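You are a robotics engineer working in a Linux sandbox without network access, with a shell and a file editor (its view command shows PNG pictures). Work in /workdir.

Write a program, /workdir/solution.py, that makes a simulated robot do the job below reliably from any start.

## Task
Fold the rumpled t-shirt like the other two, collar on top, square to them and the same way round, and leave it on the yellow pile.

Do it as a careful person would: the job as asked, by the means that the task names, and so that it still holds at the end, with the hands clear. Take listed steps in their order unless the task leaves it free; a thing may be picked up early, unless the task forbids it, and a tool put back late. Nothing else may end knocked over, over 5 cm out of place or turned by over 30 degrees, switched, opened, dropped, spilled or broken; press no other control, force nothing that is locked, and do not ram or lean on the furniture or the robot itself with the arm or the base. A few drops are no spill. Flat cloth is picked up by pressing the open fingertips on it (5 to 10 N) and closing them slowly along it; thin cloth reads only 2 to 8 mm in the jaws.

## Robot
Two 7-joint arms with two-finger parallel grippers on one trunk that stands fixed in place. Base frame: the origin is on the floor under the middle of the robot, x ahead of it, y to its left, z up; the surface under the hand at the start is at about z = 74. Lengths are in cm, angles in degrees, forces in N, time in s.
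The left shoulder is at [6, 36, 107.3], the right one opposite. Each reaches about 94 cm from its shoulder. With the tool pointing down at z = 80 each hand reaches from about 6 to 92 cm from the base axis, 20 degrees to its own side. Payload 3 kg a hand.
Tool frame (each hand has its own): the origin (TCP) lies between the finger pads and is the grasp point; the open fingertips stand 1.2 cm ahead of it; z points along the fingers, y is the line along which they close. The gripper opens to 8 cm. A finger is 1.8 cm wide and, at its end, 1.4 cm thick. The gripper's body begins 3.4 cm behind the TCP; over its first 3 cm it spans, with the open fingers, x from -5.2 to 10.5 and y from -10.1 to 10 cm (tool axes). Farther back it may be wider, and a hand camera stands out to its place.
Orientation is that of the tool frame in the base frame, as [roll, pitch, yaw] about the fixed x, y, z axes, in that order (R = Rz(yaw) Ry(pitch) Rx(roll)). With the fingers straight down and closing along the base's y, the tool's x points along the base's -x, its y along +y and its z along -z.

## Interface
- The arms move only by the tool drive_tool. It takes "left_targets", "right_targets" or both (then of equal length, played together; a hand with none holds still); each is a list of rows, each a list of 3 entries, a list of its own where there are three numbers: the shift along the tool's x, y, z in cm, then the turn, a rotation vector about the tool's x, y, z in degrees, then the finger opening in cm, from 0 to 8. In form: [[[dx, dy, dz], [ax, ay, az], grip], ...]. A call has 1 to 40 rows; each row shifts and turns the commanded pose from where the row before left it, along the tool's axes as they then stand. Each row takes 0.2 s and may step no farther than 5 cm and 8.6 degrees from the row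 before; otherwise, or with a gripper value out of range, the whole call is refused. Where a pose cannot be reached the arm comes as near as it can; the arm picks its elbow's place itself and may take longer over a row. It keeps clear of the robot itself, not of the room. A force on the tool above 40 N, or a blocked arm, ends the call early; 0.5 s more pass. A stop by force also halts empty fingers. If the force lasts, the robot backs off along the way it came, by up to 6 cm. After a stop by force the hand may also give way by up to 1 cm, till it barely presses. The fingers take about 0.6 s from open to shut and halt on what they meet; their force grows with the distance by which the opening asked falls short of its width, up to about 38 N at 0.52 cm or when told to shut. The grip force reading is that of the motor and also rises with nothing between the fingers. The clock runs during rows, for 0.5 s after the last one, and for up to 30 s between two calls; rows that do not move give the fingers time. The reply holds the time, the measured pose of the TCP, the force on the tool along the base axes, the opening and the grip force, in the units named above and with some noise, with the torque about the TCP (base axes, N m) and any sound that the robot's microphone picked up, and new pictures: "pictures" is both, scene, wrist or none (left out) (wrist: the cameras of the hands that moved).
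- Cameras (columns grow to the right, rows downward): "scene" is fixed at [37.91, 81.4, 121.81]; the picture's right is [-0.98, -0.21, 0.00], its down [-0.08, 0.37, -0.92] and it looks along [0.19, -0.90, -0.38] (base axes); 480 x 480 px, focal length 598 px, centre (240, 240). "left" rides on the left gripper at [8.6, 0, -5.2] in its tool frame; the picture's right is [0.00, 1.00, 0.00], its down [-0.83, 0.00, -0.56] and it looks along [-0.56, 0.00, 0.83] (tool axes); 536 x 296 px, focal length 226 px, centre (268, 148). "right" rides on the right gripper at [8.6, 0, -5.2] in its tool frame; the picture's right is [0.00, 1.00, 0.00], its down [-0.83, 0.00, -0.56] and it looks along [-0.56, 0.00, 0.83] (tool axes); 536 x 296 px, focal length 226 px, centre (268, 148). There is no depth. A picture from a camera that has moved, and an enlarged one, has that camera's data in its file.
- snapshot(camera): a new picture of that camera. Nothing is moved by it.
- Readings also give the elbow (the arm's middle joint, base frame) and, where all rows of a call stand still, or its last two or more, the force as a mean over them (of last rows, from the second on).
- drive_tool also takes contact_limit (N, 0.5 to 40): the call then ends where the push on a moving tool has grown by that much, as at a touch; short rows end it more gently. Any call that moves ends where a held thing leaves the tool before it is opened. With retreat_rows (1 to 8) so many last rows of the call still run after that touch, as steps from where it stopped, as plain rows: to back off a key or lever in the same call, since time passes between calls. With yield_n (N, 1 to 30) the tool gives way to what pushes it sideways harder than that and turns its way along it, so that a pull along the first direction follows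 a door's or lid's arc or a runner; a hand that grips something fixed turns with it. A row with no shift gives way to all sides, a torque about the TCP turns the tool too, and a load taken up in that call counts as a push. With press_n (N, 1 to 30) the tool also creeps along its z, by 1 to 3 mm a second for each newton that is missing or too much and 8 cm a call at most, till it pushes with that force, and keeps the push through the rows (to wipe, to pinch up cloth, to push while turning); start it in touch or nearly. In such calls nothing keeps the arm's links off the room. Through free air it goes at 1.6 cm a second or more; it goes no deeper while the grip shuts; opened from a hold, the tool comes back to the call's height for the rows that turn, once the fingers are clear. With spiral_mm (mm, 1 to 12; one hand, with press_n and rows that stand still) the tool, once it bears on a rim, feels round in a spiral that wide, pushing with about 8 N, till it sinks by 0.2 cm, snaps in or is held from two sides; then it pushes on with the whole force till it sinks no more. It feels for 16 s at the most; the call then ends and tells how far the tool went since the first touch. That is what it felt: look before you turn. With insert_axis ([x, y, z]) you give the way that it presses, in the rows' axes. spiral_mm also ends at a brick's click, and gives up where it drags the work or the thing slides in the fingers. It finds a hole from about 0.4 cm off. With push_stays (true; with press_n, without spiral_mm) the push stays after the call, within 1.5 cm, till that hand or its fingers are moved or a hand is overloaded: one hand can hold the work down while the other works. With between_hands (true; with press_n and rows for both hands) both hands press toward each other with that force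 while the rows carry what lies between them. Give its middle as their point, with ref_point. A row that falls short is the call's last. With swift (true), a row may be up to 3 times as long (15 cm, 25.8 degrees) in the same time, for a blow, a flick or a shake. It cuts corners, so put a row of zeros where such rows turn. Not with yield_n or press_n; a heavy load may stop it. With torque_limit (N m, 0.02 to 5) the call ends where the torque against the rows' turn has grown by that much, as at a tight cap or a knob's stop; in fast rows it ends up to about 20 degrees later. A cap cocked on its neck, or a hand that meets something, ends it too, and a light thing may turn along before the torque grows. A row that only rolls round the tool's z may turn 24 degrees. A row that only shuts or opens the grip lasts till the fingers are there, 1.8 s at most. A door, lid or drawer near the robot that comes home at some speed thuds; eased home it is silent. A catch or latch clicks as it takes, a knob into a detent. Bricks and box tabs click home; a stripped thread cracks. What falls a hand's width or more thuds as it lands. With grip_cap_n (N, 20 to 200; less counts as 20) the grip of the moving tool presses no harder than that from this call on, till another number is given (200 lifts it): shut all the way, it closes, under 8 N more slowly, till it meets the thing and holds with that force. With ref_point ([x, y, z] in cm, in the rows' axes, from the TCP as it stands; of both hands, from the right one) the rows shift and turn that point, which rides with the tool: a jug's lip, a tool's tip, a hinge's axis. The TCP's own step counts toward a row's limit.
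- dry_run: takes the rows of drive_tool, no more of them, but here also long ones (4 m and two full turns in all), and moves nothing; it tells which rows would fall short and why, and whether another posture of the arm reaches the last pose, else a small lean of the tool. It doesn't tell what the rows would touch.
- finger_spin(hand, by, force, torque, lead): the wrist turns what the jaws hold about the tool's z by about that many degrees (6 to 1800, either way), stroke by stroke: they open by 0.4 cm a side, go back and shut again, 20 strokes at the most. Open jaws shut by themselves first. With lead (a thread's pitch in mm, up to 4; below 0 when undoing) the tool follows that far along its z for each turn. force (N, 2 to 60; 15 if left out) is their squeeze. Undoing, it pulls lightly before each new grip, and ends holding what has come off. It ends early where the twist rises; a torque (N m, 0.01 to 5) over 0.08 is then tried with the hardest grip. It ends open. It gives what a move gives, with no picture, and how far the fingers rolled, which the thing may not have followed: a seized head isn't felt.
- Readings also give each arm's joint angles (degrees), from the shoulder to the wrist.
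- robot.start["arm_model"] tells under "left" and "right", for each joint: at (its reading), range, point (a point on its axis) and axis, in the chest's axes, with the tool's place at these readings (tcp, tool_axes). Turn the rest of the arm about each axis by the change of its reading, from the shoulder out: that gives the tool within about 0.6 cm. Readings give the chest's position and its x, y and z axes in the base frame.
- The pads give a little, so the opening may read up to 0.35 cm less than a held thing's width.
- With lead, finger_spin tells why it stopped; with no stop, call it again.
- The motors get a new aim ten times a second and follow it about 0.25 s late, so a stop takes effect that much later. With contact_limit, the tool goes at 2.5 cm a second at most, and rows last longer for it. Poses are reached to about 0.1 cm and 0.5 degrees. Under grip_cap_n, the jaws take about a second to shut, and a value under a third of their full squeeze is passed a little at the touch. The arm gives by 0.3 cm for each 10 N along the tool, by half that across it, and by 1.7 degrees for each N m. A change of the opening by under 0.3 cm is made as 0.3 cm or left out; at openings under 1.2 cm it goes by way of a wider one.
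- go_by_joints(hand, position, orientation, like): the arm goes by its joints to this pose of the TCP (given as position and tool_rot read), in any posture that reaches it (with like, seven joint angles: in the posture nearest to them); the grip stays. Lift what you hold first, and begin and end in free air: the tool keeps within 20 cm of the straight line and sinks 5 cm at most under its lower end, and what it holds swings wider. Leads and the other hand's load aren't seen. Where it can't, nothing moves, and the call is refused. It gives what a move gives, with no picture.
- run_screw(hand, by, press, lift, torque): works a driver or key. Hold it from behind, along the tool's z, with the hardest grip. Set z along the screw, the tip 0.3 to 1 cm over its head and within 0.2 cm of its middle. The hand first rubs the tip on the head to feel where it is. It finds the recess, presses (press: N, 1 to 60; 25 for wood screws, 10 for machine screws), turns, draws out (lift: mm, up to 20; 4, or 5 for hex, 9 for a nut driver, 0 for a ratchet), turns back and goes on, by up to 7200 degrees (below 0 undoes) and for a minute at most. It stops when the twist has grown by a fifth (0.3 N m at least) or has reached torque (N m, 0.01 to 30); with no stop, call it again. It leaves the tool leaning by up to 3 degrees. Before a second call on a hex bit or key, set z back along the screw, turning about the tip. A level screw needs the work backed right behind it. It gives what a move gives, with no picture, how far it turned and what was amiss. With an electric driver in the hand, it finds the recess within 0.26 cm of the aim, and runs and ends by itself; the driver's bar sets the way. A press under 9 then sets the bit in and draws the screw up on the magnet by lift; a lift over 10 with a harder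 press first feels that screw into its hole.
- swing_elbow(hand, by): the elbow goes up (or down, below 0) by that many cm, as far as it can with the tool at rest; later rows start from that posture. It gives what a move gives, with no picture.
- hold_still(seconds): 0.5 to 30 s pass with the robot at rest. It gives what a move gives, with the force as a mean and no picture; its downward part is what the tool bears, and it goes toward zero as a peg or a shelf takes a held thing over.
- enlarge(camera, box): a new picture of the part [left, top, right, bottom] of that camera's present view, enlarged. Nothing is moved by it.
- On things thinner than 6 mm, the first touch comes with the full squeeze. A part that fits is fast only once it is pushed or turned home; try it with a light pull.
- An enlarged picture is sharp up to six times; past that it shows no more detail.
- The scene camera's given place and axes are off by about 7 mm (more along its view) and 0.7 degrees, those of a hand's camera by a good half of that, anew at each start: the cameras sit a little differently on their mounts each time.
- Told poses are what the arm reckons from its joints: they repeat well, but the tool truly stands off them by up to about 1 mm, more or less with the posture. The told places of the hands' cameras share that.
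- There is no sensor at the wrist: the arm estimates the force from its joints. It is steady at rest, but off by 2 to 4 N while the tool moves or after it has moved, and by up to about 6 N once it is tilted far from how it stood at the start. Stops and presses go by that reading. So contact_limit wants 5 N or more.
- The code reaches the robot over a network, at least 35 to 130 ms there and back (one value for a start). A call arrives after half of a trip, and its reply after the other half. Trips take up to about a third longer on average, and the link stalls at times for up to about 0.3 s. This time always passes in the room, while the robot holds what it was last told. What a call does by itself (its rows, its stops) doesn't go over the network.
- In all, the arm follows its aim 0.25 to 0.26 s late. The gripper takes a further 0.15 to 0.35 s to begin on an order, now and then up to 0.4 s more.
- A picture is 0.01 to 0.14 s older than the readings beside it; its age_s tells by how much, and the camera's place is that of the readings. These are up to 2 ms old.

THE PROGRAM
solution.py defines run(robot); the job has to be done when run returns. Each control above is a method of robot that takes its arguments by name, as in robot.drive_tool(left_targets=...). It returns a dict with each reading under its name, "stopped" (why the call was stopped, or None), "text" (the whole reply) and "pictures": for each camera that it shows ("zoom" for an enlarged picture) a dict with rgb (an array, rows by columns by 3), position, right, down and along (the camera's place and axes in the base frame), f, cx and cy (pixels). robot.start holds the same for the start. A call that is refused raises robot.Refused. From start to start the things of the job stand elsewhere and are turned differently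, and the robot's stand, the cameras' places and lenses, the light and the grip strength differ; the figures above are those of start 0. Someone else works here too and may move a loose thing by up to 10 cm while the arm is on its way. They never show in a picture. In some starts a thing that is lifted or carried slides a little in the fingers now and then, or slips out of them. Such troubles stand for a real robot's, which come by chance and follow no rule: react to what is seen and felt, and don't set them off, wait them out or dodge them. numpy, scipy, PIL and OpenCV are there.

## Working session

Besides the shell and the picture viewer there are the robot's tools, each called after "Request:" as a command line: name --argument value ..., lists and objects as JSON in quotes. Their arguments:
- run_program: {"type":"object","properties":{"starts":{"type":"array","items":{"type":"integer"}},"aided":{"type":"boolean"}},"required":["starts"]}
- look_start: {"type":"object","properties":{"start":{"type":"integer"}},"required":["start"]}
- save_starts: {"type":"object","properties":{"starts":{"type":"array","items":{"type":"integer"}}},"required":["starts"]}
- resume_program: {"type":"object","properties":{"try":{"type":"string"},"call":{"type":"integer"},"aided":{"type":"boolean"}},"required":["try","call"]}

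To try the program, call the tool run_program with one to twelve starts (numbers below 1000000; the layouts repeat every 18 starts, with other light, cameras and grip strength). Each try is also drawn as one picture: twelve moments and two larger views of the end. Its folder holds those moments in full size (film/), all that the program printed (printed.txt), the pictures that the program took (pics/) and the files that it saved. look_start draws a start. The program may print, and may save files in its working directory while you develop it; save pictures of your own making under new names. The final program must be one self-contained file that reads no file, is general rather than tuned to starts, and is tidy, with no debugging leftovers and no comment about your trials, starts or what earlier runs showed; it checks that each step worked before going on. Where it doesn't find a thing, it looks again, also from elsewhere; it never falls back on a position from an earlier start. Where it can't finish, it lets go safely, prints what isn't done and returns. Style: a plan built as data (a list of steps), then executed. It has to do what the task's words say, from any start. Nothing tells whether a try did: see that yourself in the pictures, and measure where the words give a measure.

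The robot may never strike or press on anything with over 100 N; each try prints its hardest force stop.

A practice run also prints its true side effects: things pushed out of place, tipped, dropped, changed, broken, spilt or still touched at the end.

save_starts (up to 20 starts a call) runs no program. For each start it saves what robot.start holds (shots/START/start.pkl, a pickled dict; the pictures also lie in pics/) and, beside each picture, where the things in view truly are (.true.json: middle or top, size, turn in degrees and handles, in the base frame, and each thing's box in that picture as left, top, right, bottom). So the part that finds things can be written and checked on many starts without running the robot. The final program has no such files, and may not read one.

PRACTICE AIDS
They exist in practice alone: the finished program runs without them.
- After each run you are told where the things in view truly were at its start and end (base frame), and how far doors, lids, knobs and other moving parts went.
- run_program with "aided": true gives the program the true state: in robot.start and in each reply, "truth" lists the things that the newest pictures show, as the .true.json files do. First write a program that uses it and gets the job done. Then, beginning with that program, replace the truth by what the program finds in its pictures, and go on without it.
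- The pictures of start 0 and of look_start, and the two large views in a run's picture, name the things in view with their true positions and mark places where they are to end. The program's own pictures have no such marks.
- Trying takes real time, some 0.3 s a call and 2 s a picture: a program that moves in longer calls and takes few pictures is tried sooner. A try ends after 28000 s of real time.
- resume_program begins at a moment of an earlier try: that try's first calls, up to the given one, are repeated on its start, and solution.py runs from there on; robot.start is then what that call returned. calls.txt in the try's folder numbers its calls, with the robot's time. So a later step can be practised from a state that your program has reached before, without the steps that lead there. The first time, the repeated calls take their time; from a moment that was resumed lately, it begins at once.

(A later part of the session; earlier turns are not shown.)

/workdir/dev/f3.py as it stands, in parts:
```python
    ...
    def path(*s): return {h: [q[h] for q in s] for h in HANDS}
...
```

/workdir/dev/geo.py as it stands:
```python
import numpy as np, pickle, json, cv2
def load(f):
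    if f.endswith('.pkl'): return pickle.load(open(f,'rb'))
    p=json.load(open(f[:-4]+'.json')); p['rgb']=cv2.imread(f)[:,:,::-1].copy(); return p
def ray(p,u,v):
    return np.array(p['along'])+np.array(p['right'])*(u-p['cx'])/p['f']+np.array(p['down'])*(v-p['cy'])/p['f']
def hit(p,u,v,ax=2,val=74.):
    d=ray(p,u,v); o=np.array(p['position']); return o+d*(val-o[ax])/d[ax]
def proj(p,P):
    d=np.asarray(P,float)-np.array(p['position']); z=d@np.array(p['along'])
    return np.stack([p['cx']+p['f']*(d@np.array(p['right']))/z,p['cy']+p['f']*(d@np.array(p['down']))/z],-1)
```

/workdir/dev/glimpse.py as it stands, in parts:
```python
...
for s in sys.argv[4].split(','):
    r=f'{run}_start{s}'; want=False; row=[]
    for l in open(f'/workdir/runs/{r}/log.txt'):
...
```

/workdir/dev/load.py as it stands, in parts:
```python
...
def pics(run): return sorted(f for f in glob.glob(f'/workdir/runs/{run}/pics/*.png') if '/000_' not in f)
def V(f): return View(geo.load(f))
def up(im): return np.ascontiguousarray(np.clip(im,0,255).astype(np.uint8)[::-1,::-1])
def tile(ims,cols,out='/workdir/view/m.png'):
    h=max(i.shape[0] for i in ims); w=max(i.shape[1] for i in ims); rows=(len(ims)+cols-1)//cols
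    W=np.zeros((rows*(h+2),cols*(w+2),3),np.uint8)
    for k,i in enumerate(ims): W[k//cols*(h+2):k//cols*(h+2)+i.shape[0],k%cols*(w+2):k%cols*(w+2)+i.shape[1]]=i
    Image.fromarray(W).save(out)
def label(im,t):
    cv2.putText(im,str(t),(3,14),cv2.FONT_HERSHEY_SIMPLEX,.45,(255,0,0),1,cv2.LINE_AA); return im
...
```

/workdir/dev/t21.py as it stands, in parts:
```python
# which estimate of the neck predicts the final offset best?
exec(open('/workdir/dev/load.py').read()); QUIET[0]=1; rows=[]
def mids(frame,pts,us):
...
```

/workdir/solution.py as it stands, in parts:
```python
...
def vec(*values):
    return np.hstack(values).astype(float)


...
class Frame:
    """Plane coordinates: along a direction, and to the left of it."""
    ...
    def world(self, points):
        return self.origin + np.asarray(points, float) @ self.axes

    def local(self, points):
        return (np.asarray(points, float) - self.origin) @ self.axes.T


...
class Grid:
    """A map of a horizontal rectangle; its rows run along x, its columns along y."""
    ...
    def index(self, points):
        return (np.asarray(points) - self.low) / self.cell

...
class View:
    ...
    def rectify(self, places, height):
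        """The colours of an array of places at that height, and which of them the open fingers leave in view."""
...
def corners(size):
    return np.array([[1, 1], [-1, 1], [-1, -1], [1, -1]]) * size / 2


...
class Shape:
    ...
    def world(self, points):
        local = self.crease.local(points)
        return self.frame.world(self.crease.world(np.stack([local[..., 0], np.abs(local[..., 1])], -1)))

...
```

```bash
cd /workdir && sed -n 900,1180p solution.py
```

```text
        arms, edges = self.arms, {}

        def inside(grips, depth):
            more = np.clip(1.4 * self.shortfall(grips), 0, spare)
            return {h: (point + (depth + more) * way, yaw) for h, (point, way, yaw) in grips.items()}

        arms.travel(**self.over(inside(grips, bite - opening / 2), opening, height + vec(14, 6, 1)))
        for hand, (point, way, yaw) in grips.items():
            view = arms.look(hand)
            if corner:
                inward = heading(yaw)
                point = edge_near(view, point + 3 * way - CORNER * inward, inward) - 3 * way + CORNER * inward
            edges[hand] = edge_near(view, point, way), way, yaw
        arms.go(**self.over(inside(edges, bite - opening / 2), opening, [height]))
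        self.close_on_cloth({h: grips[h][1] for h in grips}, opening, height, dip)
        return {h: point for h, (point, _) in inside(edges, bite).items()}

    def close_on_cloth(self, ways, opening, height, dip=False):
        """Presses the open fingers on the cloth and shuts them slowly.  The finger that a hand's way points to stays put;
        the other one dips to the table if it is to catch a thick edge."""
        arms = self.arms
        for hand in ways:
            below = arms.position(hand) - vec(0, 0, height + 1.0)
            if not arms.move(speed=2.5, options={"contact_limit": 5}, **{hand: (below,)}):
                raise Setback("the fingers met nothing")
        widths = np.r_[opening, np.linspace(opening, 1.2, 5)[1:], 0, 0, 0]
        paths = {}
        for hand, way in ways.items():
            position, rotation = arms.position(hand), arms.rotation(hand)
            ends = position + rotation.apply([[0.9, 0, FINGERTIP], [-0.9, 0, FINGERTIP]])
            clear = ends[:, 2].min() - TABLE - 0.14
            spare = (ARM_LENGTH + 0.8 - stretch(hand, position, rotation)) / 21
            slope = max(0, min((clear - 0.25) / (opening + 1.4), 0.15, spare)) * dip
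            rotation = Rotation.from_rotvec(-vec(across(way), 0) * slope) * rotation
            press = position + vec(-way * slope * FINGERTIP, -min(0.2, clear) - slope * opening / 2)
            follow = press + np.outer(opening - np.r_[opening, widths[:-1]], vec(way, slope)) / 2
            sway = rotation.apply([0.06, 0, 0])
            paths[hand] = [(follow[i] + sway * (-1) ** i, rotation, width) for i, width in enumerate(widths)]
            paths[hand].append((follow[-1] + vec(0, 0, 1.5),))
        arms.go(spin=25.0, **paths)
        self.check_hold(*ways)

    def tighten(self, *hands):
        """Shuts again the fingers that came to rest with little force."""
        for least in (10, 5):
            loose = [h for h in hands if self.arms.state[h + "_finger_force"] < least]
            if loose:
                self.arms.go(**{h: [(None, None, self.arms.width(h) + 0.01), (None, None, 0.0)] for h in loose})
                self.check_hold(*hands)

    def check_hold(self, *hands):
        for hand in hands:
            if not self.arms.holds(hand):
                raise Setback(f"the {hand} hand does not hold the shirt")

    def let_go(self, *hands, opening=4.0, sweep=(0, 0), lean=0):
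        """Opens the fingers, wipes the pleat that they held over to one side, if the reach allows it, and lifts them.
        If the hands lean to that side meanwhile, a held edge falls that way."""
        arms = self.arms
        upright = {h: arms.rotation(h) for h in hands}
        if lean:
            turn = Rotation.from_rotvec(vec(across(unit(sweep)), 0) * lean, degrees=True)
            arms.move(**{h: fingers_at(arms.fingertips(h)[:2], arms.fingertips(h)[2] - TABLE, turn * upright[h]) for h in hands})
        arms.go(**{h: (None, None, opening) for h in hands})
        paths = {h: [] for h in hands}
        for hand in hands:
            before, after = (norm(arms.position(hand)[:2] + shift - shoulder(hand)[:2]) for shift in (0, vec(sweep)))
            wipe = sweep if after < max(before, LOW_REACH - 1) else (0, 0)
            for rise, rotation in ((0, arms.rotation(hand)), (4.5, arms.rotation(hand)), (9, upright[hand])):
                place = arms.position(hand) + vec(wipe, rise)
                paths[hand].append((place, reaching(hand, place, rotation)))
        arms.move(**paths)

    def put_down(self):
        """Leaves whatever the hands hold on the table and lifts them off it."""
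        arms = self.arms
        holders = {h: arms.position(h) for h in HANDS if arms.holds(h)}
        if holders and max(position[2] for position in holders.values()) > TABLE + 12:
            for hand in set(HANDS) - set(holders):
                arms.move(**{hand: [(arms.position(hand) + vec(0, 5 * SIDE[hand], 5), None, 5.0), self.aside(hand)]})
            self.middle = vec(self.near + 22, self.spot(25))
            shift = self.middle - np.mean(list(holders.values()), 0)[:2]
            arms.move(**{h: [(vec(position[:2] + shift, z),) for z in (np.clip(position[2], TABLE + 15, TABLE + 32), TABLE + 10)]
                         for h, position in holders.items()})
        for hand in HANDS:
            arms.move(**{hand: (arms.position(hand) + vec(0, 0, 0.5),)})
        arms.move(**{h: (None, None, 5.0) for h in HANDS})
        for hand in HANDS:
            if arms.position(hand)[2] < TABLE + 15:
                arms.move(**{hand: (arms.position(hand) + vec(-2, 0, 10),)})

    # ---- spreading the shirt

    def spread(self):
        """Hangs the shirt from one lowest point after another, till it has two opposite ends, and draws it on to the table."""
        holder = self.pick_up()
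        for turn in range(5):
            length = self.take_lowest_point(holder, 7.0 if turn else 0.3)
            if turn == 4 or (turn and length > DIAGONAL):
                break
            self.arms.go(**{holder: (None, None, OPEN)})
            self.arms.travel(**{holder: (self.arms.position(holder) + vec(0, 8 * SIDE[holder], 10),)})
            holder = OTHER[holder]
        self.lay_out(length - 1.5)

    def pick_up(self):
        """Pinches the shirt well inside its outline, or lifts it off the pile; returns the hand that did."""
        hand = "left" if self.middle[1] > -12 else "right"
        on_pile = self.pile_distance(self.middle) < 0
        if on_pile:
            point, height = self.middle, PILE_TOP + 6.0
        else:
            sight = self.shirt_in(self.look_down(hand, self.middle, 34), 2.0)
            self.middle = sight.points.mean(0)
            inner = sight.grid.xy[sight.depths > min(3.5, sight.depths.max() - 0.3)]
            point, height = inner[np.argmin(np.linalg.norm(inner - shoulder(hand)[:2], axis=1))], 4.0
        self.pinch({hand: (point, bearing(point - shoulder(hand)[:2]))}, height)
        if self.pile_distance(point) < 15:
            self.arms.go(**{hand: carrying(hand, point, bearing(point - shoulder(hand)[:2]), 30)})
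        return hand

    def take_lowest_point(self, holder, margin):
        """Hangs the shirt from one hand, lays its lowest part out and pinches a corner of that; returns its length."""
        arms, picker, side = self.arms, OTHER[holder], SIDE[holder]
        spot = vec(max(self.near + 13, 46), np.clip(self.spot(17), self.right + 32, self.left - 32))
        top = vec(max(self.near + 9, 46), spot[1] + 6 * side, TABLE + 53)
        facing = tool(-90 * side)
        watch = (vec(spot[0] - 4, spot[1] - 38 * side, TABLE + 24), tool(80 * side, 28), OPEN)
        rise = vec(arms.position(holder)[:2] * 0.6 + top[:2] * 0.4, max(TABLE + 24, arms.position(holder)[2]))
        arms.go(speed=40.0, spin=90.0, **{holder: [(rise,), (top, reaching(holder, top, facing))],
                                          picker: [(watch[0], None, OPEN), watch]})
        self.middle = spot
        arms.call("hold_still", seconds=0.5)
        self.check_hold(holder)
        length = hanging_length(arms.look(picker), arms.position(holder))
        touch = vec(spot, TABLE + length + 0.5)
        end = touch + vec(0, 29 * side, -min(24, length - 5))
        over = (vec(spot[0], spot[1] - 8 * side, TABLE + 20), tool(90 * side), OPEN)
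        arms.go(spin=60.0, **{holder: [(touch, reaching(holder, touch, facing)), (end, facing)], picker: [(None,), over]})
        self.check_hold(holder)
        sight = self.shirt_in(arms.look(picker), around=spot + vec(0, 6 * side), radius=22)
        tip, inward = tip_of(sight, vec(0, -side), margin)
        self.pinch({picker: (tip + 2.7 * inward, 90 * side + np.clip(wrap(bearing(inward) - 90 * side), -35, 35))})
        return length

    def lay_out(self, span, drop=30):
        """Holds the shirt taut between the hands and draws it on to the table."""
        arms = self.arms
        middle = self.spot(span / 2 + 3)
        last = min(self.near + drop + 6, 78)

        def both(*stations):
            return {h: [carrying(h, vec(x, middle + SIDE[h] * gap / 2), -90 * SIDE[h], height) for x, height, gap in stations]
                    for h in HANDS}

        x = np.mean([arms.position(h)[0] for h in HANDS])
        arms.go(spin=60.0, **both((min(x, self.near + 22), drop - 5, span - 10), (max(last - drop - 4, 40), drop + 4, span)))
        self.check_hold(*HANDS)
        arms.go(**both((max(last - drop - 4, 36), drop - 3, span), (last - 6, 4, span), (last, 1.5, span - 1)))
        self.middle = vec(last - 14, middle)
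        self.check_hold(*HANDS)
        self.let_go(*HANDS)

    # ---- laying the shirt flat

    def lay_flat(self):
        """Lays the shirt out anew from the best holds that it offers, till it lies face down with the hem ahead."""
        by_hem_in_a_row = 0
        for _ in range(7):
            sight = self.overview()
            hem = find_hem(sight)
            face_up = hem and is_face_up(sight, hem)
            if face_up is False and self.lies_ready(sight, hem):
                return
            holds, turn = choose_holds(sight, hem if by_hem_in_a_row < 2 else None, face_up)
            by_hem_in_a_row = by_hem_in_a_row + 1 if holds.up[0] < 0 else 0
            self.lay(holds, turn)
        raise Undone("the shirt does not lie flat")

    def lies_ready(self, sight, hem):
        """Whether the shirt lies flat and within reach; its frame runs from the middle of the hem to that of the collar."""
        flat = fit_shape(sight, [vec(hem.frame.origin, hem.frame.angle)])
        if abs(wrap(flat.frame.angle - 180)) > 12 or norm(flat.frame.origin - self.bench.origin) > 6 or not is_flat(sight, flat):
            return False
        tips = collar_tips(sight.view, flat.frame)
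        spread = 7.5 < tips[0, 1] - tips[1, 1] < 11.0
        overhangs = flat.frame.world(NAPE)[0] < self.near - 1
        self.sight, self.shirt = sight, Frame(flat.frame.origin, flat.frame.angle + spread * bearing(tips.mean(0)))
        ends = self.corner_grips(Frame(self.shirt.origin, self.shirt.angle - 180), self.pile_size[1])
        return (spread or overhangs) and self.shortfall(ends) < 0.2

    def laying_frame(self, holds, turn):
        """Where to lay the shirt: origin at its trailing end, x the way it is drawn.  If it is to lie crosswise,
        one end comes in front of the robot, where either hand can take either corner."""
        x = max(self.near + 18, 48)
        if turn:
            way = 1 if sum(self.free) > 0 else -1
            first, last = np.sort(way * vec(self.free))
            return Frame((x, way * max(first + 6, min(-8, last - 47))), 90 * way)
        if holds.up[0] < 0:
            return Frame(self.bench.world((PATTERN[:, 0].max(), 0)), 0)
        if holds.up[0] > 0:
            return Frame((max(self.near + 5, 39), self.bench.origin[1]), 0)
        ends = np.sort(PATTERN[:, 0] * holds.sideways[0])[[0, -1]]
        y = np.clip(-6 * holds.sideways[0], self.free[0] + 4 - ends[0], self.free[1] - 4 - ends[1])
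        return Frame((x - PATTERN[:, 1].max(), y), 0)

    def lay(self, holds, turn):
        """Hangs the shirt from two holds and draws it on to the table, ahead or, after a quarter turn, sideways."""
        arms, up, frame = self.arms, holds.up, self.laying_frame(holds, turn)
        beside = {h: holds.points[h] @ holds.sideways + 1.5 * SIDE[h] for h in HANDS}
        if up[0] < 0:
            hem = {h: (holds.places[h] - HEM_HOLD[0] * holds.ways[h], holds.ways[h], holds.yaws[h]) for h in HANDS}
            self.pinch_edges(hem, 2.8, corner=True)
            self.tighten(*HANDS)
            beside = {h: SIDE[h] * min(HEM_HOLD[1] + 0.8, (beside["left"] - beside["right"]) / 2 + 1.0) for h in HANDS}
        else:
            self.pinch({h: (holds.places[h], holds.yaws[h]) for h in HANDS})
        facing, mirror = -frame.angle, -1 if turn else 1
        drops = {h: (HEM_HOLD if up[0] < 0 else holds.points[h]) @ up - (PATTERN @ up).min() - 1.6 for h in HANDS}
        tracks = [(drops[h] + along, mirror * beside[h]) for h in HANDS for along in range(-12, 5, 2)]
        while self.pile_distance(frame.world(tracks)).min() < 5:
            frame.origin[1] += 0.5 * self.away

        def place(hand, along):
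            return frame.world((along, mirror * beside[hand])), facing - 90 * SIDE[hand]

        first = -5 if turn else max(-8, 26 - frame.origin[0])
        self.swing({h: (*place(h, first), drops[h] + 4) for h in HANDS})
        arms.go(**{h: [carrying(h, *place(h, along), height)
                       for along, height in ((first + 2, drops[h] - 1), (drops[h] - 7, 5), (drops[h], 1.5))] for h in HANDS})
        self.middle = frame.world((np.ptp(PATTERN @ up) / 2, mirror * np.mean(list(beside.values()))))
        self.check_hold(*HANDS)
        self.let_go(*HANDS, sweep=frame.axes[0] * 2.5)

    def swing(self, goals, speed=32.0, splay=0):
        """Lifts the hands to {hand: (point, yaw, height)}, turning them round each other.
        They keep low while they are over the back of the table."""
        arms = self.arms
        starts = {h: (arms.position(h)[:2], arms.yaw(h), arms.position(h)[2] - TABLE) for h in HANDS}
        ends = []
        for holds in (starts, goals):
            line = holds["left"][0] - holds["right"][0]
            ends.append(vec(holds["right"][0] + line / 2, wrap(bearing(line) - 90), norm(line)))
        paths = {h: [] for h in HANDS}
        for share, rise in ((0.08, 0.3), (0.3, 0.6), (0.55, 0.8), (0.8, 0.95), (1, 1)):
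            x, y, turn, gap = ends[0] + (ends[1] - ends[0]) * share
            half = heading(turn + 90) * gap / 2
            ceiling = HEADROOM + 2 * max(0, self.near + 37 - x - abs(half[0])) if share < 1 else np.inf
            for h in HANDS:
                yaw = starts[h][1] + (goals[h][1] - starts[h][1]) * share
                height = min(starts[h][2] + (goals[h][2] - starts[h][2]) * rise, ceiling)
                paths[h].append(carrying(h, vec(x, y) + half * SIDE[h], yaw, height, heading(yaw) * splay))
        arms.go(speed=speed, spin=70.0, **paths)
        arms.raise_elbows()
        self.check_hold(*HANDS)

    # ---- folding

    def fold_over(self, held, line, height, raised=None):
        """Carries what the fingers hold at {hand: point} in an arc over a line, along the x of the line's frame."""
        arms, paths = self.arms, {h: [] for h in held}
        for hand, point in held.items():
            behind, beside = line.local(point)
            yaw = arms.yaw(hand)
            for angle in np.linspace(105 if hand == raised else 30, 180, 7):
                cos, sin = heading(angle)
                lean = line.axes[0] * (-32 - 14 * cos) * (hand == raised) + heading(yaw) * WIDE_SPLAY * (raised is None)
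                place = line.world((behind * cos - angle / 180, beside))
                paths[hand].append(carrying(hand, place, yaw, height - 0.85 * behind * sin, lean))
        arms.go(speed=16.0, **paths)
        self.check_hold(*held)

    def fold_side(self, side, line, height, slack=0.2, taper=0.0):
        """Folds one side over a line.  The hand from across takes the sleeve and raises it out of the other arm's way,
        then that takes the hem corner.  The sleeve ends so much slack short of its place, the corner a taper beyond it."""
        arms, sight = self.arms, self.sight
        points = self.shirt.local(sight.points[sight.grid.sample(sight.clearance, sight.points) > 0.3]) * (1, side)
        hem = np.percentile(points[(points[:, 1] > 10) & (points[:, 0] < 8), 0], 1) + 1.8
        sleeve = points[(points[:, 0] > 24) & (self.shirt.world(points * (1, side))[:, 0] > self.near + 2.5)]
        cuff = sleeve[np.argmax(sleeve[:, 1]), 0] - 0.3
```

```bash
cd /workdir && sed -n 1180,1416p solution.py
```

```text
        cuff = sleeve[np.argmax(sleeve[:, 1]), 0] - 0.3
        hem, cuff = (self.shirt.world((u, side * points[np.abs(points[:, 0] - u) < 0.3, 1].max())) for u in (hem, cuff))
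        near, far = HANDS[::side]
        ahead, way = wrap(self.shirt.angle - 180), line.axes[0]
        wait = vec(57, cuff[1] + 35 * SIDE[far], TABLE + 18), tool(-100 * SIDE[far]), 4.0
        arms.travel(**{far: wait})
        grip = self.aim(near, cuff, way, ahead)
        held = self.pinch_edges({near: grip}, 2.5, spare=3.0)[near] + slack * way
        behind, beside = line.local(held)
        arms.go(speed=16.0, **{near: [carrying(near, line.world((behind * share, beside)), ahead, -behind * rise, -way * lean)
                                      for share, rise, lean in ((0.8, 0.35, 10), (0.05, 0.65, 32))]})
        corner = self.pinch_edges({far: self.aim(far, hem, way, ahead - 180 * SIDE[far])}, 2.5, corner=True)[far]
        self.fold_over({near: held, far: corner - taper * way}, line, 1.5, raised=near)
        self.let_go(far, sweep=3 * way)
        arms.travel(**{far: wait})
        arms.move(**{near: carrying(near, line.world((-behind - 1, beside)), ahead, height)})
        self.let_go(near, sweep=3 * way)

    def fold_first_side(self):
        self.first = 1 if self.shirt.local(self.pile.origin)[1] > 0 else -1
        self.half_width = self.pile_size[1] / 2 + 0.1
        line = Frame(self.shirt.world((0, self.first * (self.half_width - BULGE))), self.shirt.angle - 90 * self.first)
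        self.fold_side(self.first, line, 1.9, slack=1.2)

    def check_first_side(self):
        """Checks that the first fold is straight, and draws the line for the second one parallel to it."""
        self.sight = self.overview()
        u, v = (self.shirt.local(self.sight.points) * (1, self.first)).T
        along = np.arange(3, 34, 3)
        excess = np.array([v[np.abs(u - a) < 1].max(initial=0) for a in along]) - self.half_width
        slope, start = np.polyfit(along, excess, 1)
        if np.abs(excess).max() > 2.2 or np.abs(excess - start - slope * along).max() > 1.2:
            raise Undone("the first side is not folded straight")
        if v[u < 20].min() > -12 or v.min() > -15.5:
            raise Undone("the other side no longer lies spread out")
        offset = BULGE - self.half_width + (start + slope * along[-1]) / 2
        angle = self.shirt.angle + self.first * (90 + bearing((1, slope)))
        self.line = Frame(self.shirt.world((along[-1], self.first * offset)), angle)

    def fold_second_side(self):
        self.fold_side(-self.first, self.line, 2.5, taper=1.2)

    def measure(self, thickness, shortest, longest, slack):
        """Checks the size of the folded shirt and that its sides are straight; its frame gets the middle of the far end."""
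        sight = self.overview(thickness, 40)
        frame, size = rectangle(sight.points)
        if abs(frame.axes[0][0]) < 0.7:
            frame, size = Frame(frame.origin, wrap(2 * (frame.angle + 90)) / 2), size[::-1]
        points = frame.local(sight.points)
        rows = [points[np.abs(points[:, 0] - u) < 0.5, 1] for u in np.arange(size[0] / 2 - 2, 4 - size[0] / 2, -1.5)]
        sides = np.array([(row.min(), row.max()) for row in rows])
        right, left = np.median(sides, 0)
        start, end = np.percentile(points[np.abs(points[:, 1]) < 8, 0], [0.3, 99.7])
        self.folded = Frame(frame.world((end, (left + right) / 2)), frame.angle)
        self.length, self.width = end - start, left - right
        if abs(self.width - self.pile_size[1]) > 2 or np.abs(sides - (right, left)).max() > slack:
            raise Undone("the sides are not folded straight")
        if not min(shortest, self.folded.origin[0] - self.near - 3) < size[0] < longest:
            raise Undone("the folded shirt has not the right length")

    def check_strip(self):
        self.measure(0.6, NECK[0] - 2.5, NECK[0] + 5, 2.5)

    def corner_grips(self, end, width):
        """Grips on the two corners of the far end of the folded shirt."""
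        beside = width / 2 - 0.3 - CORNER
        return {h: self.aim(h, end.world((0, SIDE[h] * beside)), -end.axes[0], end.angle - 90 * SIDE[h]) for h in HANDS}

    def fold_in_half(self):
        """Folds the hem over to the collar, on a line as far from that as the pile is long."""
        overhangs = self.folded.origin[0] - self.length < self.near + 0.9
        length = max(self.length, NECK[0] + 0.6) if overhangs else self.length
        held = self.pinch_edges(self.corner_grips(self.folded, self.width), 3.0, 4.4, 2.0, corner=True, dip=True, spare=1.8)
        line = Frame(self.folded.world((self.pile_size[0] - length, 0)), self.folded.angle + 180)
        self.middle = line.world((8, 0))
        self.fold_over(held, line, 2.8)
        self.let_go(*HANDS, sweep=3.5 * line.axes[0], lean=20)

    def check_packet(self):
        self.measure(1.5, self.pile_size[0] - 2, self.pile_size[0] + 3, 1.6)

    # ---- stacking

    def overreach(self, shift):
        """How far beyond its easy reach a hand has to go to lay the shirt on the pile, were that shifted to its left."""
        half = self.pile_size[0] / 2
        return max(norm(self.pile.world((along, shift + SIDE[h] * self.width * 0.42)) - shoulder(h)[:2]) - reach
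                   for h in HANDS for along, reach in ((half - 0.5, HIGH_REACH), (2 - half, LOW_REACH)))

    def slide_pile(self, goal, tilt):
        """Pushes the pile toward a point with the open fingers low on one of its sides."""
        arms, pile = self.arms, self.pile
        hand, way = "right" if pile.origin[1] < 0 else "left", pile.axes[1] * np.sign(pile.local(goal)[1])

        def pose(middle, back, height):
            return *fingers_at(middle - way * (self.pile_size[1] / 2 + 0.8 + back), height, tool(bearing(-way), -tilt)), OPEN

        self.withdraw({hand: pose(pile.origin, 4, 18), OTHER[hand]: self.aside(OTHER[hand])})
        arms.go(**{hand: pose(pile.origin, 4, 0.7)})
        arms.move(options={"contact_limit": 15}, **{hand: [pose(pile.origin, 0, 0.7), pose(goal, 0, 0.7)]})
        pile.origin = goal + (arms.position(hand) - pose(goal, 0, 0.7)[0])[:2]
        arms.go(**{hand: [pose(pile.origin, 4, 1.2), pose(pile.origin, 5, 14)]})

    def fetch_pile(self):
        """Slides the pile toward the middle if it lies beyond one hand's reach, but leaves the hands room beside the shirt."""
        fold = self.folded.world([(0, self.width / 2), (0, -self.width / 2)])
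        for _ in range(3):
            self.find_pile()
            shifts = itertools.takewhile(lambda shift: self.pile_distance(fold - shift * self.pile.axes[1]).min() > 8.5,
                                         self.away * np.arange(0, 32, 0.5))
            shift = min(shifts, key=lambda shift: max(self.overreach(shift), -0.8), default=0)
            if self.overreach(0) < 0 or abs(shift) < 1.5:
                break
            self.pile_home = self.pile.origin if self.pile_home is None else self.pile_home
            self.slide_pile(self.pile.world((0, shift)), 0)
        if self.overreach(0) > 4:
            raise Setback("the hands cannot lay the shirt the way that the pile lies")

    def pile_is_away(self):
        return self.pile_home is not None and norm(self.pile.origin - self.pile_home) > 3.2

    def return_pile(self):
        """Slides a pile that was fetched back to where it lay; the hand leans so as to clear the shirt on top."""
        if not self.pile_is_away():
            return
        self.slide_pile(self.pile_home, 30)
        frame, size = rectangle(self.look_at_pile(PILE_TOP + 2)[1])
        if (size - self.pile_size).max() > 3.5:
            raise Undone("the shirt has slipped on the pile")
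        self.pile.origin = frame.origin
        if self.pile_is_away():
            raise Setback("the pile is not back in its place")

    def lay_on_pile(self):
        """Lifts the shirt by its fold, which turns it over, and draws it on to the pile from the collar end.
        The hand whose hold is farther from the collar leads the other by as much, so that the collar comes to the middle."""
        arms, pile, half = self.arms, self.pile, self.pile_size[0] / 2
        held = self.pinch_edges(self.corner_grips(self.folded, self.width), 3.3, 4.6, 3.0, corner=True, dip=True)
        middle, hanging = (held["left"] + held["right"]) / 2, PILE_TOP + 2 * half - 1.0
        turn = wrap(bearing(middle - self.shirt.world(NAPE)) - self.folded.angle)
        start = Frame(middle, self.folded.angle + np.clip(turn, -8, 8))
        lead, beside = start.local(held["left"])

        def hold(hand, frame, along, height, slope):
            along, height = vec(along, height) + SIDE[hand] * lead * heading(slope)
            return frame.world((along, SIDE[hand] * beside)), frame.angle - 90 * SIDE[hand], height

        def both(frame, splay, stations):
            return {h: [carrying(h, *hold(h, frame, *station), -SIDE[h] * splay * frame.axes[1]) for station in stations]
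                    for h in HANDS}

        arms.go(**both(start, WIDE_SPLAY, [(-2, 10, 45), (-4, hanging + 3.8, 90)]))
        self.was_over_pile = True
        self.swing({h: hold(h, pile, half - 0.5, hanging + 4, 90) for h in HANDS}, 24.0, WIDE_SPLAY)
        arms.call("hold_still", seconds=1.0)
        stations = [(half - 0.5, hanging + 0.5, 90), (half - 3, hanging - 2.5, 100),
                    (6.5 - half, PILE_TOP + 6, 150), (3.3 - half, PILE_TOP + 2.4, 180)]
        for splay in WIDE_SPLAY + vec(0, 8, 16):
            stopped = arms.move(speed=15.0, **both(pile, splay, stations))
            if not stopped:
                break
            x, y, z = np.mean([arms.fingertips(h) for h in HANDS], 0)
            ahead = [station for station in stations[:-1] if station[1] < z - TABLE] + stations[-1:]
            stations = [(pile.local((x, y))[0], z - TABLE, ahead[0][2])] + ahead
        else:
            raise Setback("the hands did not get over the pile: " + stopped)
        self.check_hold(*HANDS)
        self.let_go(*HANDS, opening=4.6, sweep=-2.5 * pile.axes[0])

    def inspect(self):
        """Looks from over both sides whether the shirt lies square on the pile, with its collar showing."""
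        views, faults = [], []
        for side in (1, -1):
            view, points = self.look_at_pile(PILE_TOP + 2, 8 * side)
            views.append(view)
            u, v = (self.pile.local(points) * (1, side)).T
            flank = np.array([v[np.abs(u - a) < 0.5].max(initial=0) for a in np.arange(-10, 11)]) - self.pile_size[1] / 2
            gap_across = np.median(flank) + self.pile_size[1] - self.width
            faults += [flank.max() - 2.2, np.ptp(np.percentile(flank, [50, 100])) - 1.3, gap_across - 2.2,
                       -u[v > 0].min() - self.pile_size[0] / 2 - 2.3]
        collar = find_collar(views, self.pile, PILE_TOP + 2.5)
        if collar is None or top_height(views, self.pile) < PILE_TOP + 0.7:
            raise Undone("the shirt does not lie on the pile with its collar on top")
        along, beside = collar - self.collar
        if max(faults) > 0 or not -1.5 < along < 2.5 or abs(beside) > 2.2:
            raise Undone("the shirt does not lie square on the pile")


# (what is to be done, how, the step to go on from if it does not work out)
PLAN = [
    ("find the shirt and the pile", Job.survey, Job.survey),
    ("spread the shirt", Job.spread, Job.survey),
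    ("lay it flat, face down", Job.lay_flat, Job.lay_flat),
    ("fold one side in", Job.fold_first_side, Job.lay_flat),
    ("check that fold", Job.check_first_side, Job.check_first_side),
    ("fold the other side in", Job.fold_second_side, Job.check_first_side),
    ("check the width", Job.check_strip, Job.check_strip),
    ("fold it in half", Job.fold_in_half, Job.check_strip),
    ("check the size", Job.check_packet, Job.check_packet),
    ("have the pile within reach", Job.fetch_pile, Job.check_packet),
    ("lay the shirt on the pile", Job.lay_on_pile, Job.check_packet),
    ("check how it lies", Job.inspect, Job.inspect),
    ("have the pile in its place", Job.return_pile, Job.return_pile),
]
SETBACKS = 20     # the job is given up after so many setbacks
PATIENCE = 1500   # or at a setback later than this many seconds


def attempt(job, action):
    """Runs a step and returns what went wrong, if anything did."""
    try:
        action(job)
    except Setback as setback:
        return setback
    except (ValueError, IndexError, cv2.error):
        return Undone("a picture did not show the shape that was looked for")
    return None


def run(robot):
    job, actions = Job(robot), [action for _, action, _ in PLAN]
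    index, failed = 0, []
    while index < len(PLAN):
        name, action, again = PLAN[index]
        setback = attempt(job, action)
        if not setback:
            index += 1
            continue
        print(f"Could not {name}: {setback}.")
        attempt(job, Job.put_down)
        failed.append(index)
        if len(failed) > SETBACKS or job.arms.state["clock"] > PATIENCE:
            attempt(job, Job.return_pile)
            print(f"Not done: {'; '.join(step[0] for step in PLAN[index:])}.")
            return
        index = 0 if isinstance(setback, Undone) or failed[-3:] == [index] * 3 else actions.index(again)
    print("The shirt lies folded on the pile.")
```

```bash
cd /workdir && mkdir -p dev/truth && cat > dev/truth/043.py <<'EOF'
# start: pile middle (x,y,yaw) at end, shirt middle, hem corners, outer ends, neck
T={
200:((64.0,-38.4,-57),(62.9,-38.5,79.8),[[63.4,-28.6,78.8],[71.3,-38.4,78.3],[66.5,-34.0,79.1],[68.1,-38.9,79.5]],(74.0,-31.5,77.3)),
201:((57.7,-65.7,-62),(56.2,-66.7,79.8),[[60.7,-58.9,78.3],[63.3,-67.3,78.5],[61.5,-63.8,80.5],[60.3,-67.7,78.7]],(67.3,-61.3,78.3)),
202:((60.7,-36.2,-61),(58.1,-37.5,79.7),[[61.9,-26.1,78.4],[67.4,-38.6,78.6],[65.2,-37.8,80.1],[60.5,-36.4,78.8]],(68.4,-31.8,78.3)),
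203:((51.3,-33.9,-84),(49.0,-34.0,79.8),[[54.1,-29.0,79.0],[54.4,-40.0,79.0],[54.7,-31.7,79.9],[51.0,-31.0,78.7]],(62.0,-33.2,78.4)),
204:((57.4,-18.3,-106),(55.8,-18.2,79.7),[[62.9,-16.3,78.3],[62.0,-26.5,78.6],[61.0,-15.4,80.9],[60.2,-20.3,78.8]],(67.4,-22.1,78.3)),
205:((61.3,-20.0,-66),(59.3,-20.3,79.5),[[64.7,-11.1,78.8],[67.7,-26.8,78.3],[61.6,-17.7,78.7],[64.4,-13.8,80.0]],(70.2,-16.5,78.3)),
206:((63.2,-21.7,-80),(61.8,-21.7,79.8),[[67.6,-16.0,78.3],[69.9,-26.0,78.3],[67.7,-22.2,78.5],[67.8,-19.6,79.8]],(73.7,-20.1,78.3)),
207:((65.5,-31.0,-85),(63.8,-31.1,79.8),[[71.7,-27.0,79.0],[69.8,-34.9,78.6],[70.2,-34.4,78.4],[67.1,-32.0,79.3]],(76.4,-30.1,78.4)),
208:((57.8,-43.2,-83),(56.1,-43.5,79.9),[[61.7,-37.8,78.9],[61.5,-48.2,79.0],[61.6,-46.0,78.4],[61.4,-43.4,78.3]],(69.2,-42.3,78.4)),
209:((66.8,-28.9,-68),(65.7,-29.7,79.6),[[69.2,-22.0,78.4],[75.2,-32.4,78.6],[73.5,-29.8,80.0],[70.6,-26.1,80.2]],(76.7,-24.6,78.3)),
210:((51.1,-31.8,-83),(48.6,-31.6,79.9),[[55.4,-25.7,78.8],[57.0,-36.1,78.5],[53.0,-30.5,81.0],[52.3,-32.7,78.9]],(60.9,-30.8,78.3)),
211:((55.4,-35.6,-86),(53.2,-35.8,79.9),[[59.0,-26.7,78.6],[59.5,-40.6,78.4],[57.4,-32.2,81.0],[59.6,-33.4,79.3]],(66.6,-36.0,78.3)),
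}
EOF
cat > dev/judge.py <<'EOF'
# judge.py RUN : end states of an unaided batch against the true pile frame
import os
os.environ['SRC']='/workdir/solution.py'
exec(open('/workdir/dev/load.py').read()); run=sys.argv[1]; exec(open(f'/workdir/dev/truth/{run}.py').read())
ims=[];side=[]
for s,(pl,mid,own,neck) in T.items():
    F=Frame(pl[:2],pl[2]+90); r=f'{run}_start{s}'
    print(s,'middle',F.local(mid[:2]),'z',mid[2],'neck',F.local(neck[:2]),neck[2],'hem',F.local(np.array(own)[:2,:2]).round(1).tolist(),'cuffs',F.local(np.array(own)[2:,:2]).round(1).tolist())
    fs=pics(r)
    for f in fs[-2:]:
        G=Grid((-17,-15),(17,15),.1); rgb,seen=V(f).rectify(F.world(G.xy),79.8); im=np.clip(rgb,0,255).astype(np.uint8)
        for grow,c in ((0,(0,0,255)),(5,(255,0,0))):
            q=G.index(corners(vec(22.9,18.9)+grow))[:,::-1].astype(np.int32); cv2.polylines(im,[q],True,c,1)
        ims.append(label(up(im),f's{s} '+os.path.basename(f)))
    im=np.array(Image.open(f'/workdir/runs/{r}/film.png').convert('RGB')); side.append(im[600:,120:520])
tile(ims,6); tile([label(np.ascontiguousarray(i),s) for i,s in zip(side,T)],4,'/workdir/view/n.png')
EOF
python3 dev/judge.py 043
```

```text
200 middle [-1.   0.5] z 79.8 neck [12.1  0.3] 77.3 hem [[4.8, 8.5], [6.1, -4.0]] cuffs [[4.5, 2.3], [3.2, -2.7]]
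201 middle [-1.8 -0.2] z 79.8 neck [10.5 -0.6] 78.3 hem [[5.8, 4.6], [4.2, -4.0]] cuffs [[4.2, -0.1], [1.4, -3.0]]
202 middle [-2.9  0.1] z 79.7 neck [8.9 0.1] 78.3 hem [[5.9, 8.3], [4.7, -5.3]] cuffs [[3.2, -3.6], [-0.3, -0.1]]
203 middle [-2.3  0.1] z 79.8 neck [10.7 -0.4] 78.4 hem [[3.3, 4.6], [2.4, -6.4]] cuffs [[3.6, 1.8], [0.0, 2.9]]
204 middle [-1.6 -0.3] z 79.7 neck [10.7 -0.9] 78.3 hem [[4.7, 3.4], [6.7, -6.6]] cuffs [[2.7, 3.8], [3.2, -1.2]]
205 middle [-1.9  0.5] z 79.5 neck [ 9.6 -0.4] 78.3 hem [[6.7, 6.7], [3.1, -8.8]] cuffs [[1.2, 2.0], [5.4, 4.4]]
206 middle [-1.4  0.2] z 79.8 neck [10.6 -0.2] 78.3 hem [[5.3, 4.8], [5.9, -5.4]] cuffs [[4.3, -1.3], [4.9, 1.3]]
207 middle [-1.7  0. ] z 79.8 neck [10.9 -0.1] 78.4 hem [[6.5, 3.4], [3.9, -4.3]] cuffs [[4.4, -3.8], [1.5, -1.1]]
208 middle [-1.7 -0.1] z 79.9 neck [11.4 -0.5] 78.4 hem [[4.5, 4.9], [3.1, -5.4]] cuffs [[3.4, -3.2], [3.5, -0.6]]
209 middle [-1.3 -0.3] z 79.6 neck [10.8  0.3] 78.3 hem [[4.8, 5.5], [6.5, -6.4]] cuffs [[5.9, -3.3], [4.6, 1.2]]
210 middle [-2.5  0.5] z 79.9 neck [ 9.8 -0.2] 78.3 hem [[5.0, 5.5], [5.3, -5.0]] cuffs [[2.0, 1.1], [1.1, -1.0]]
211 middle [-2.2 -0. ] z 79.9 neck [11.1 -1.2] 78.3 hem [[4.2, 8.6], [3.7, -5.3]] cuffs [[2.2, 3.3], [4.3, 1.9]]
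```

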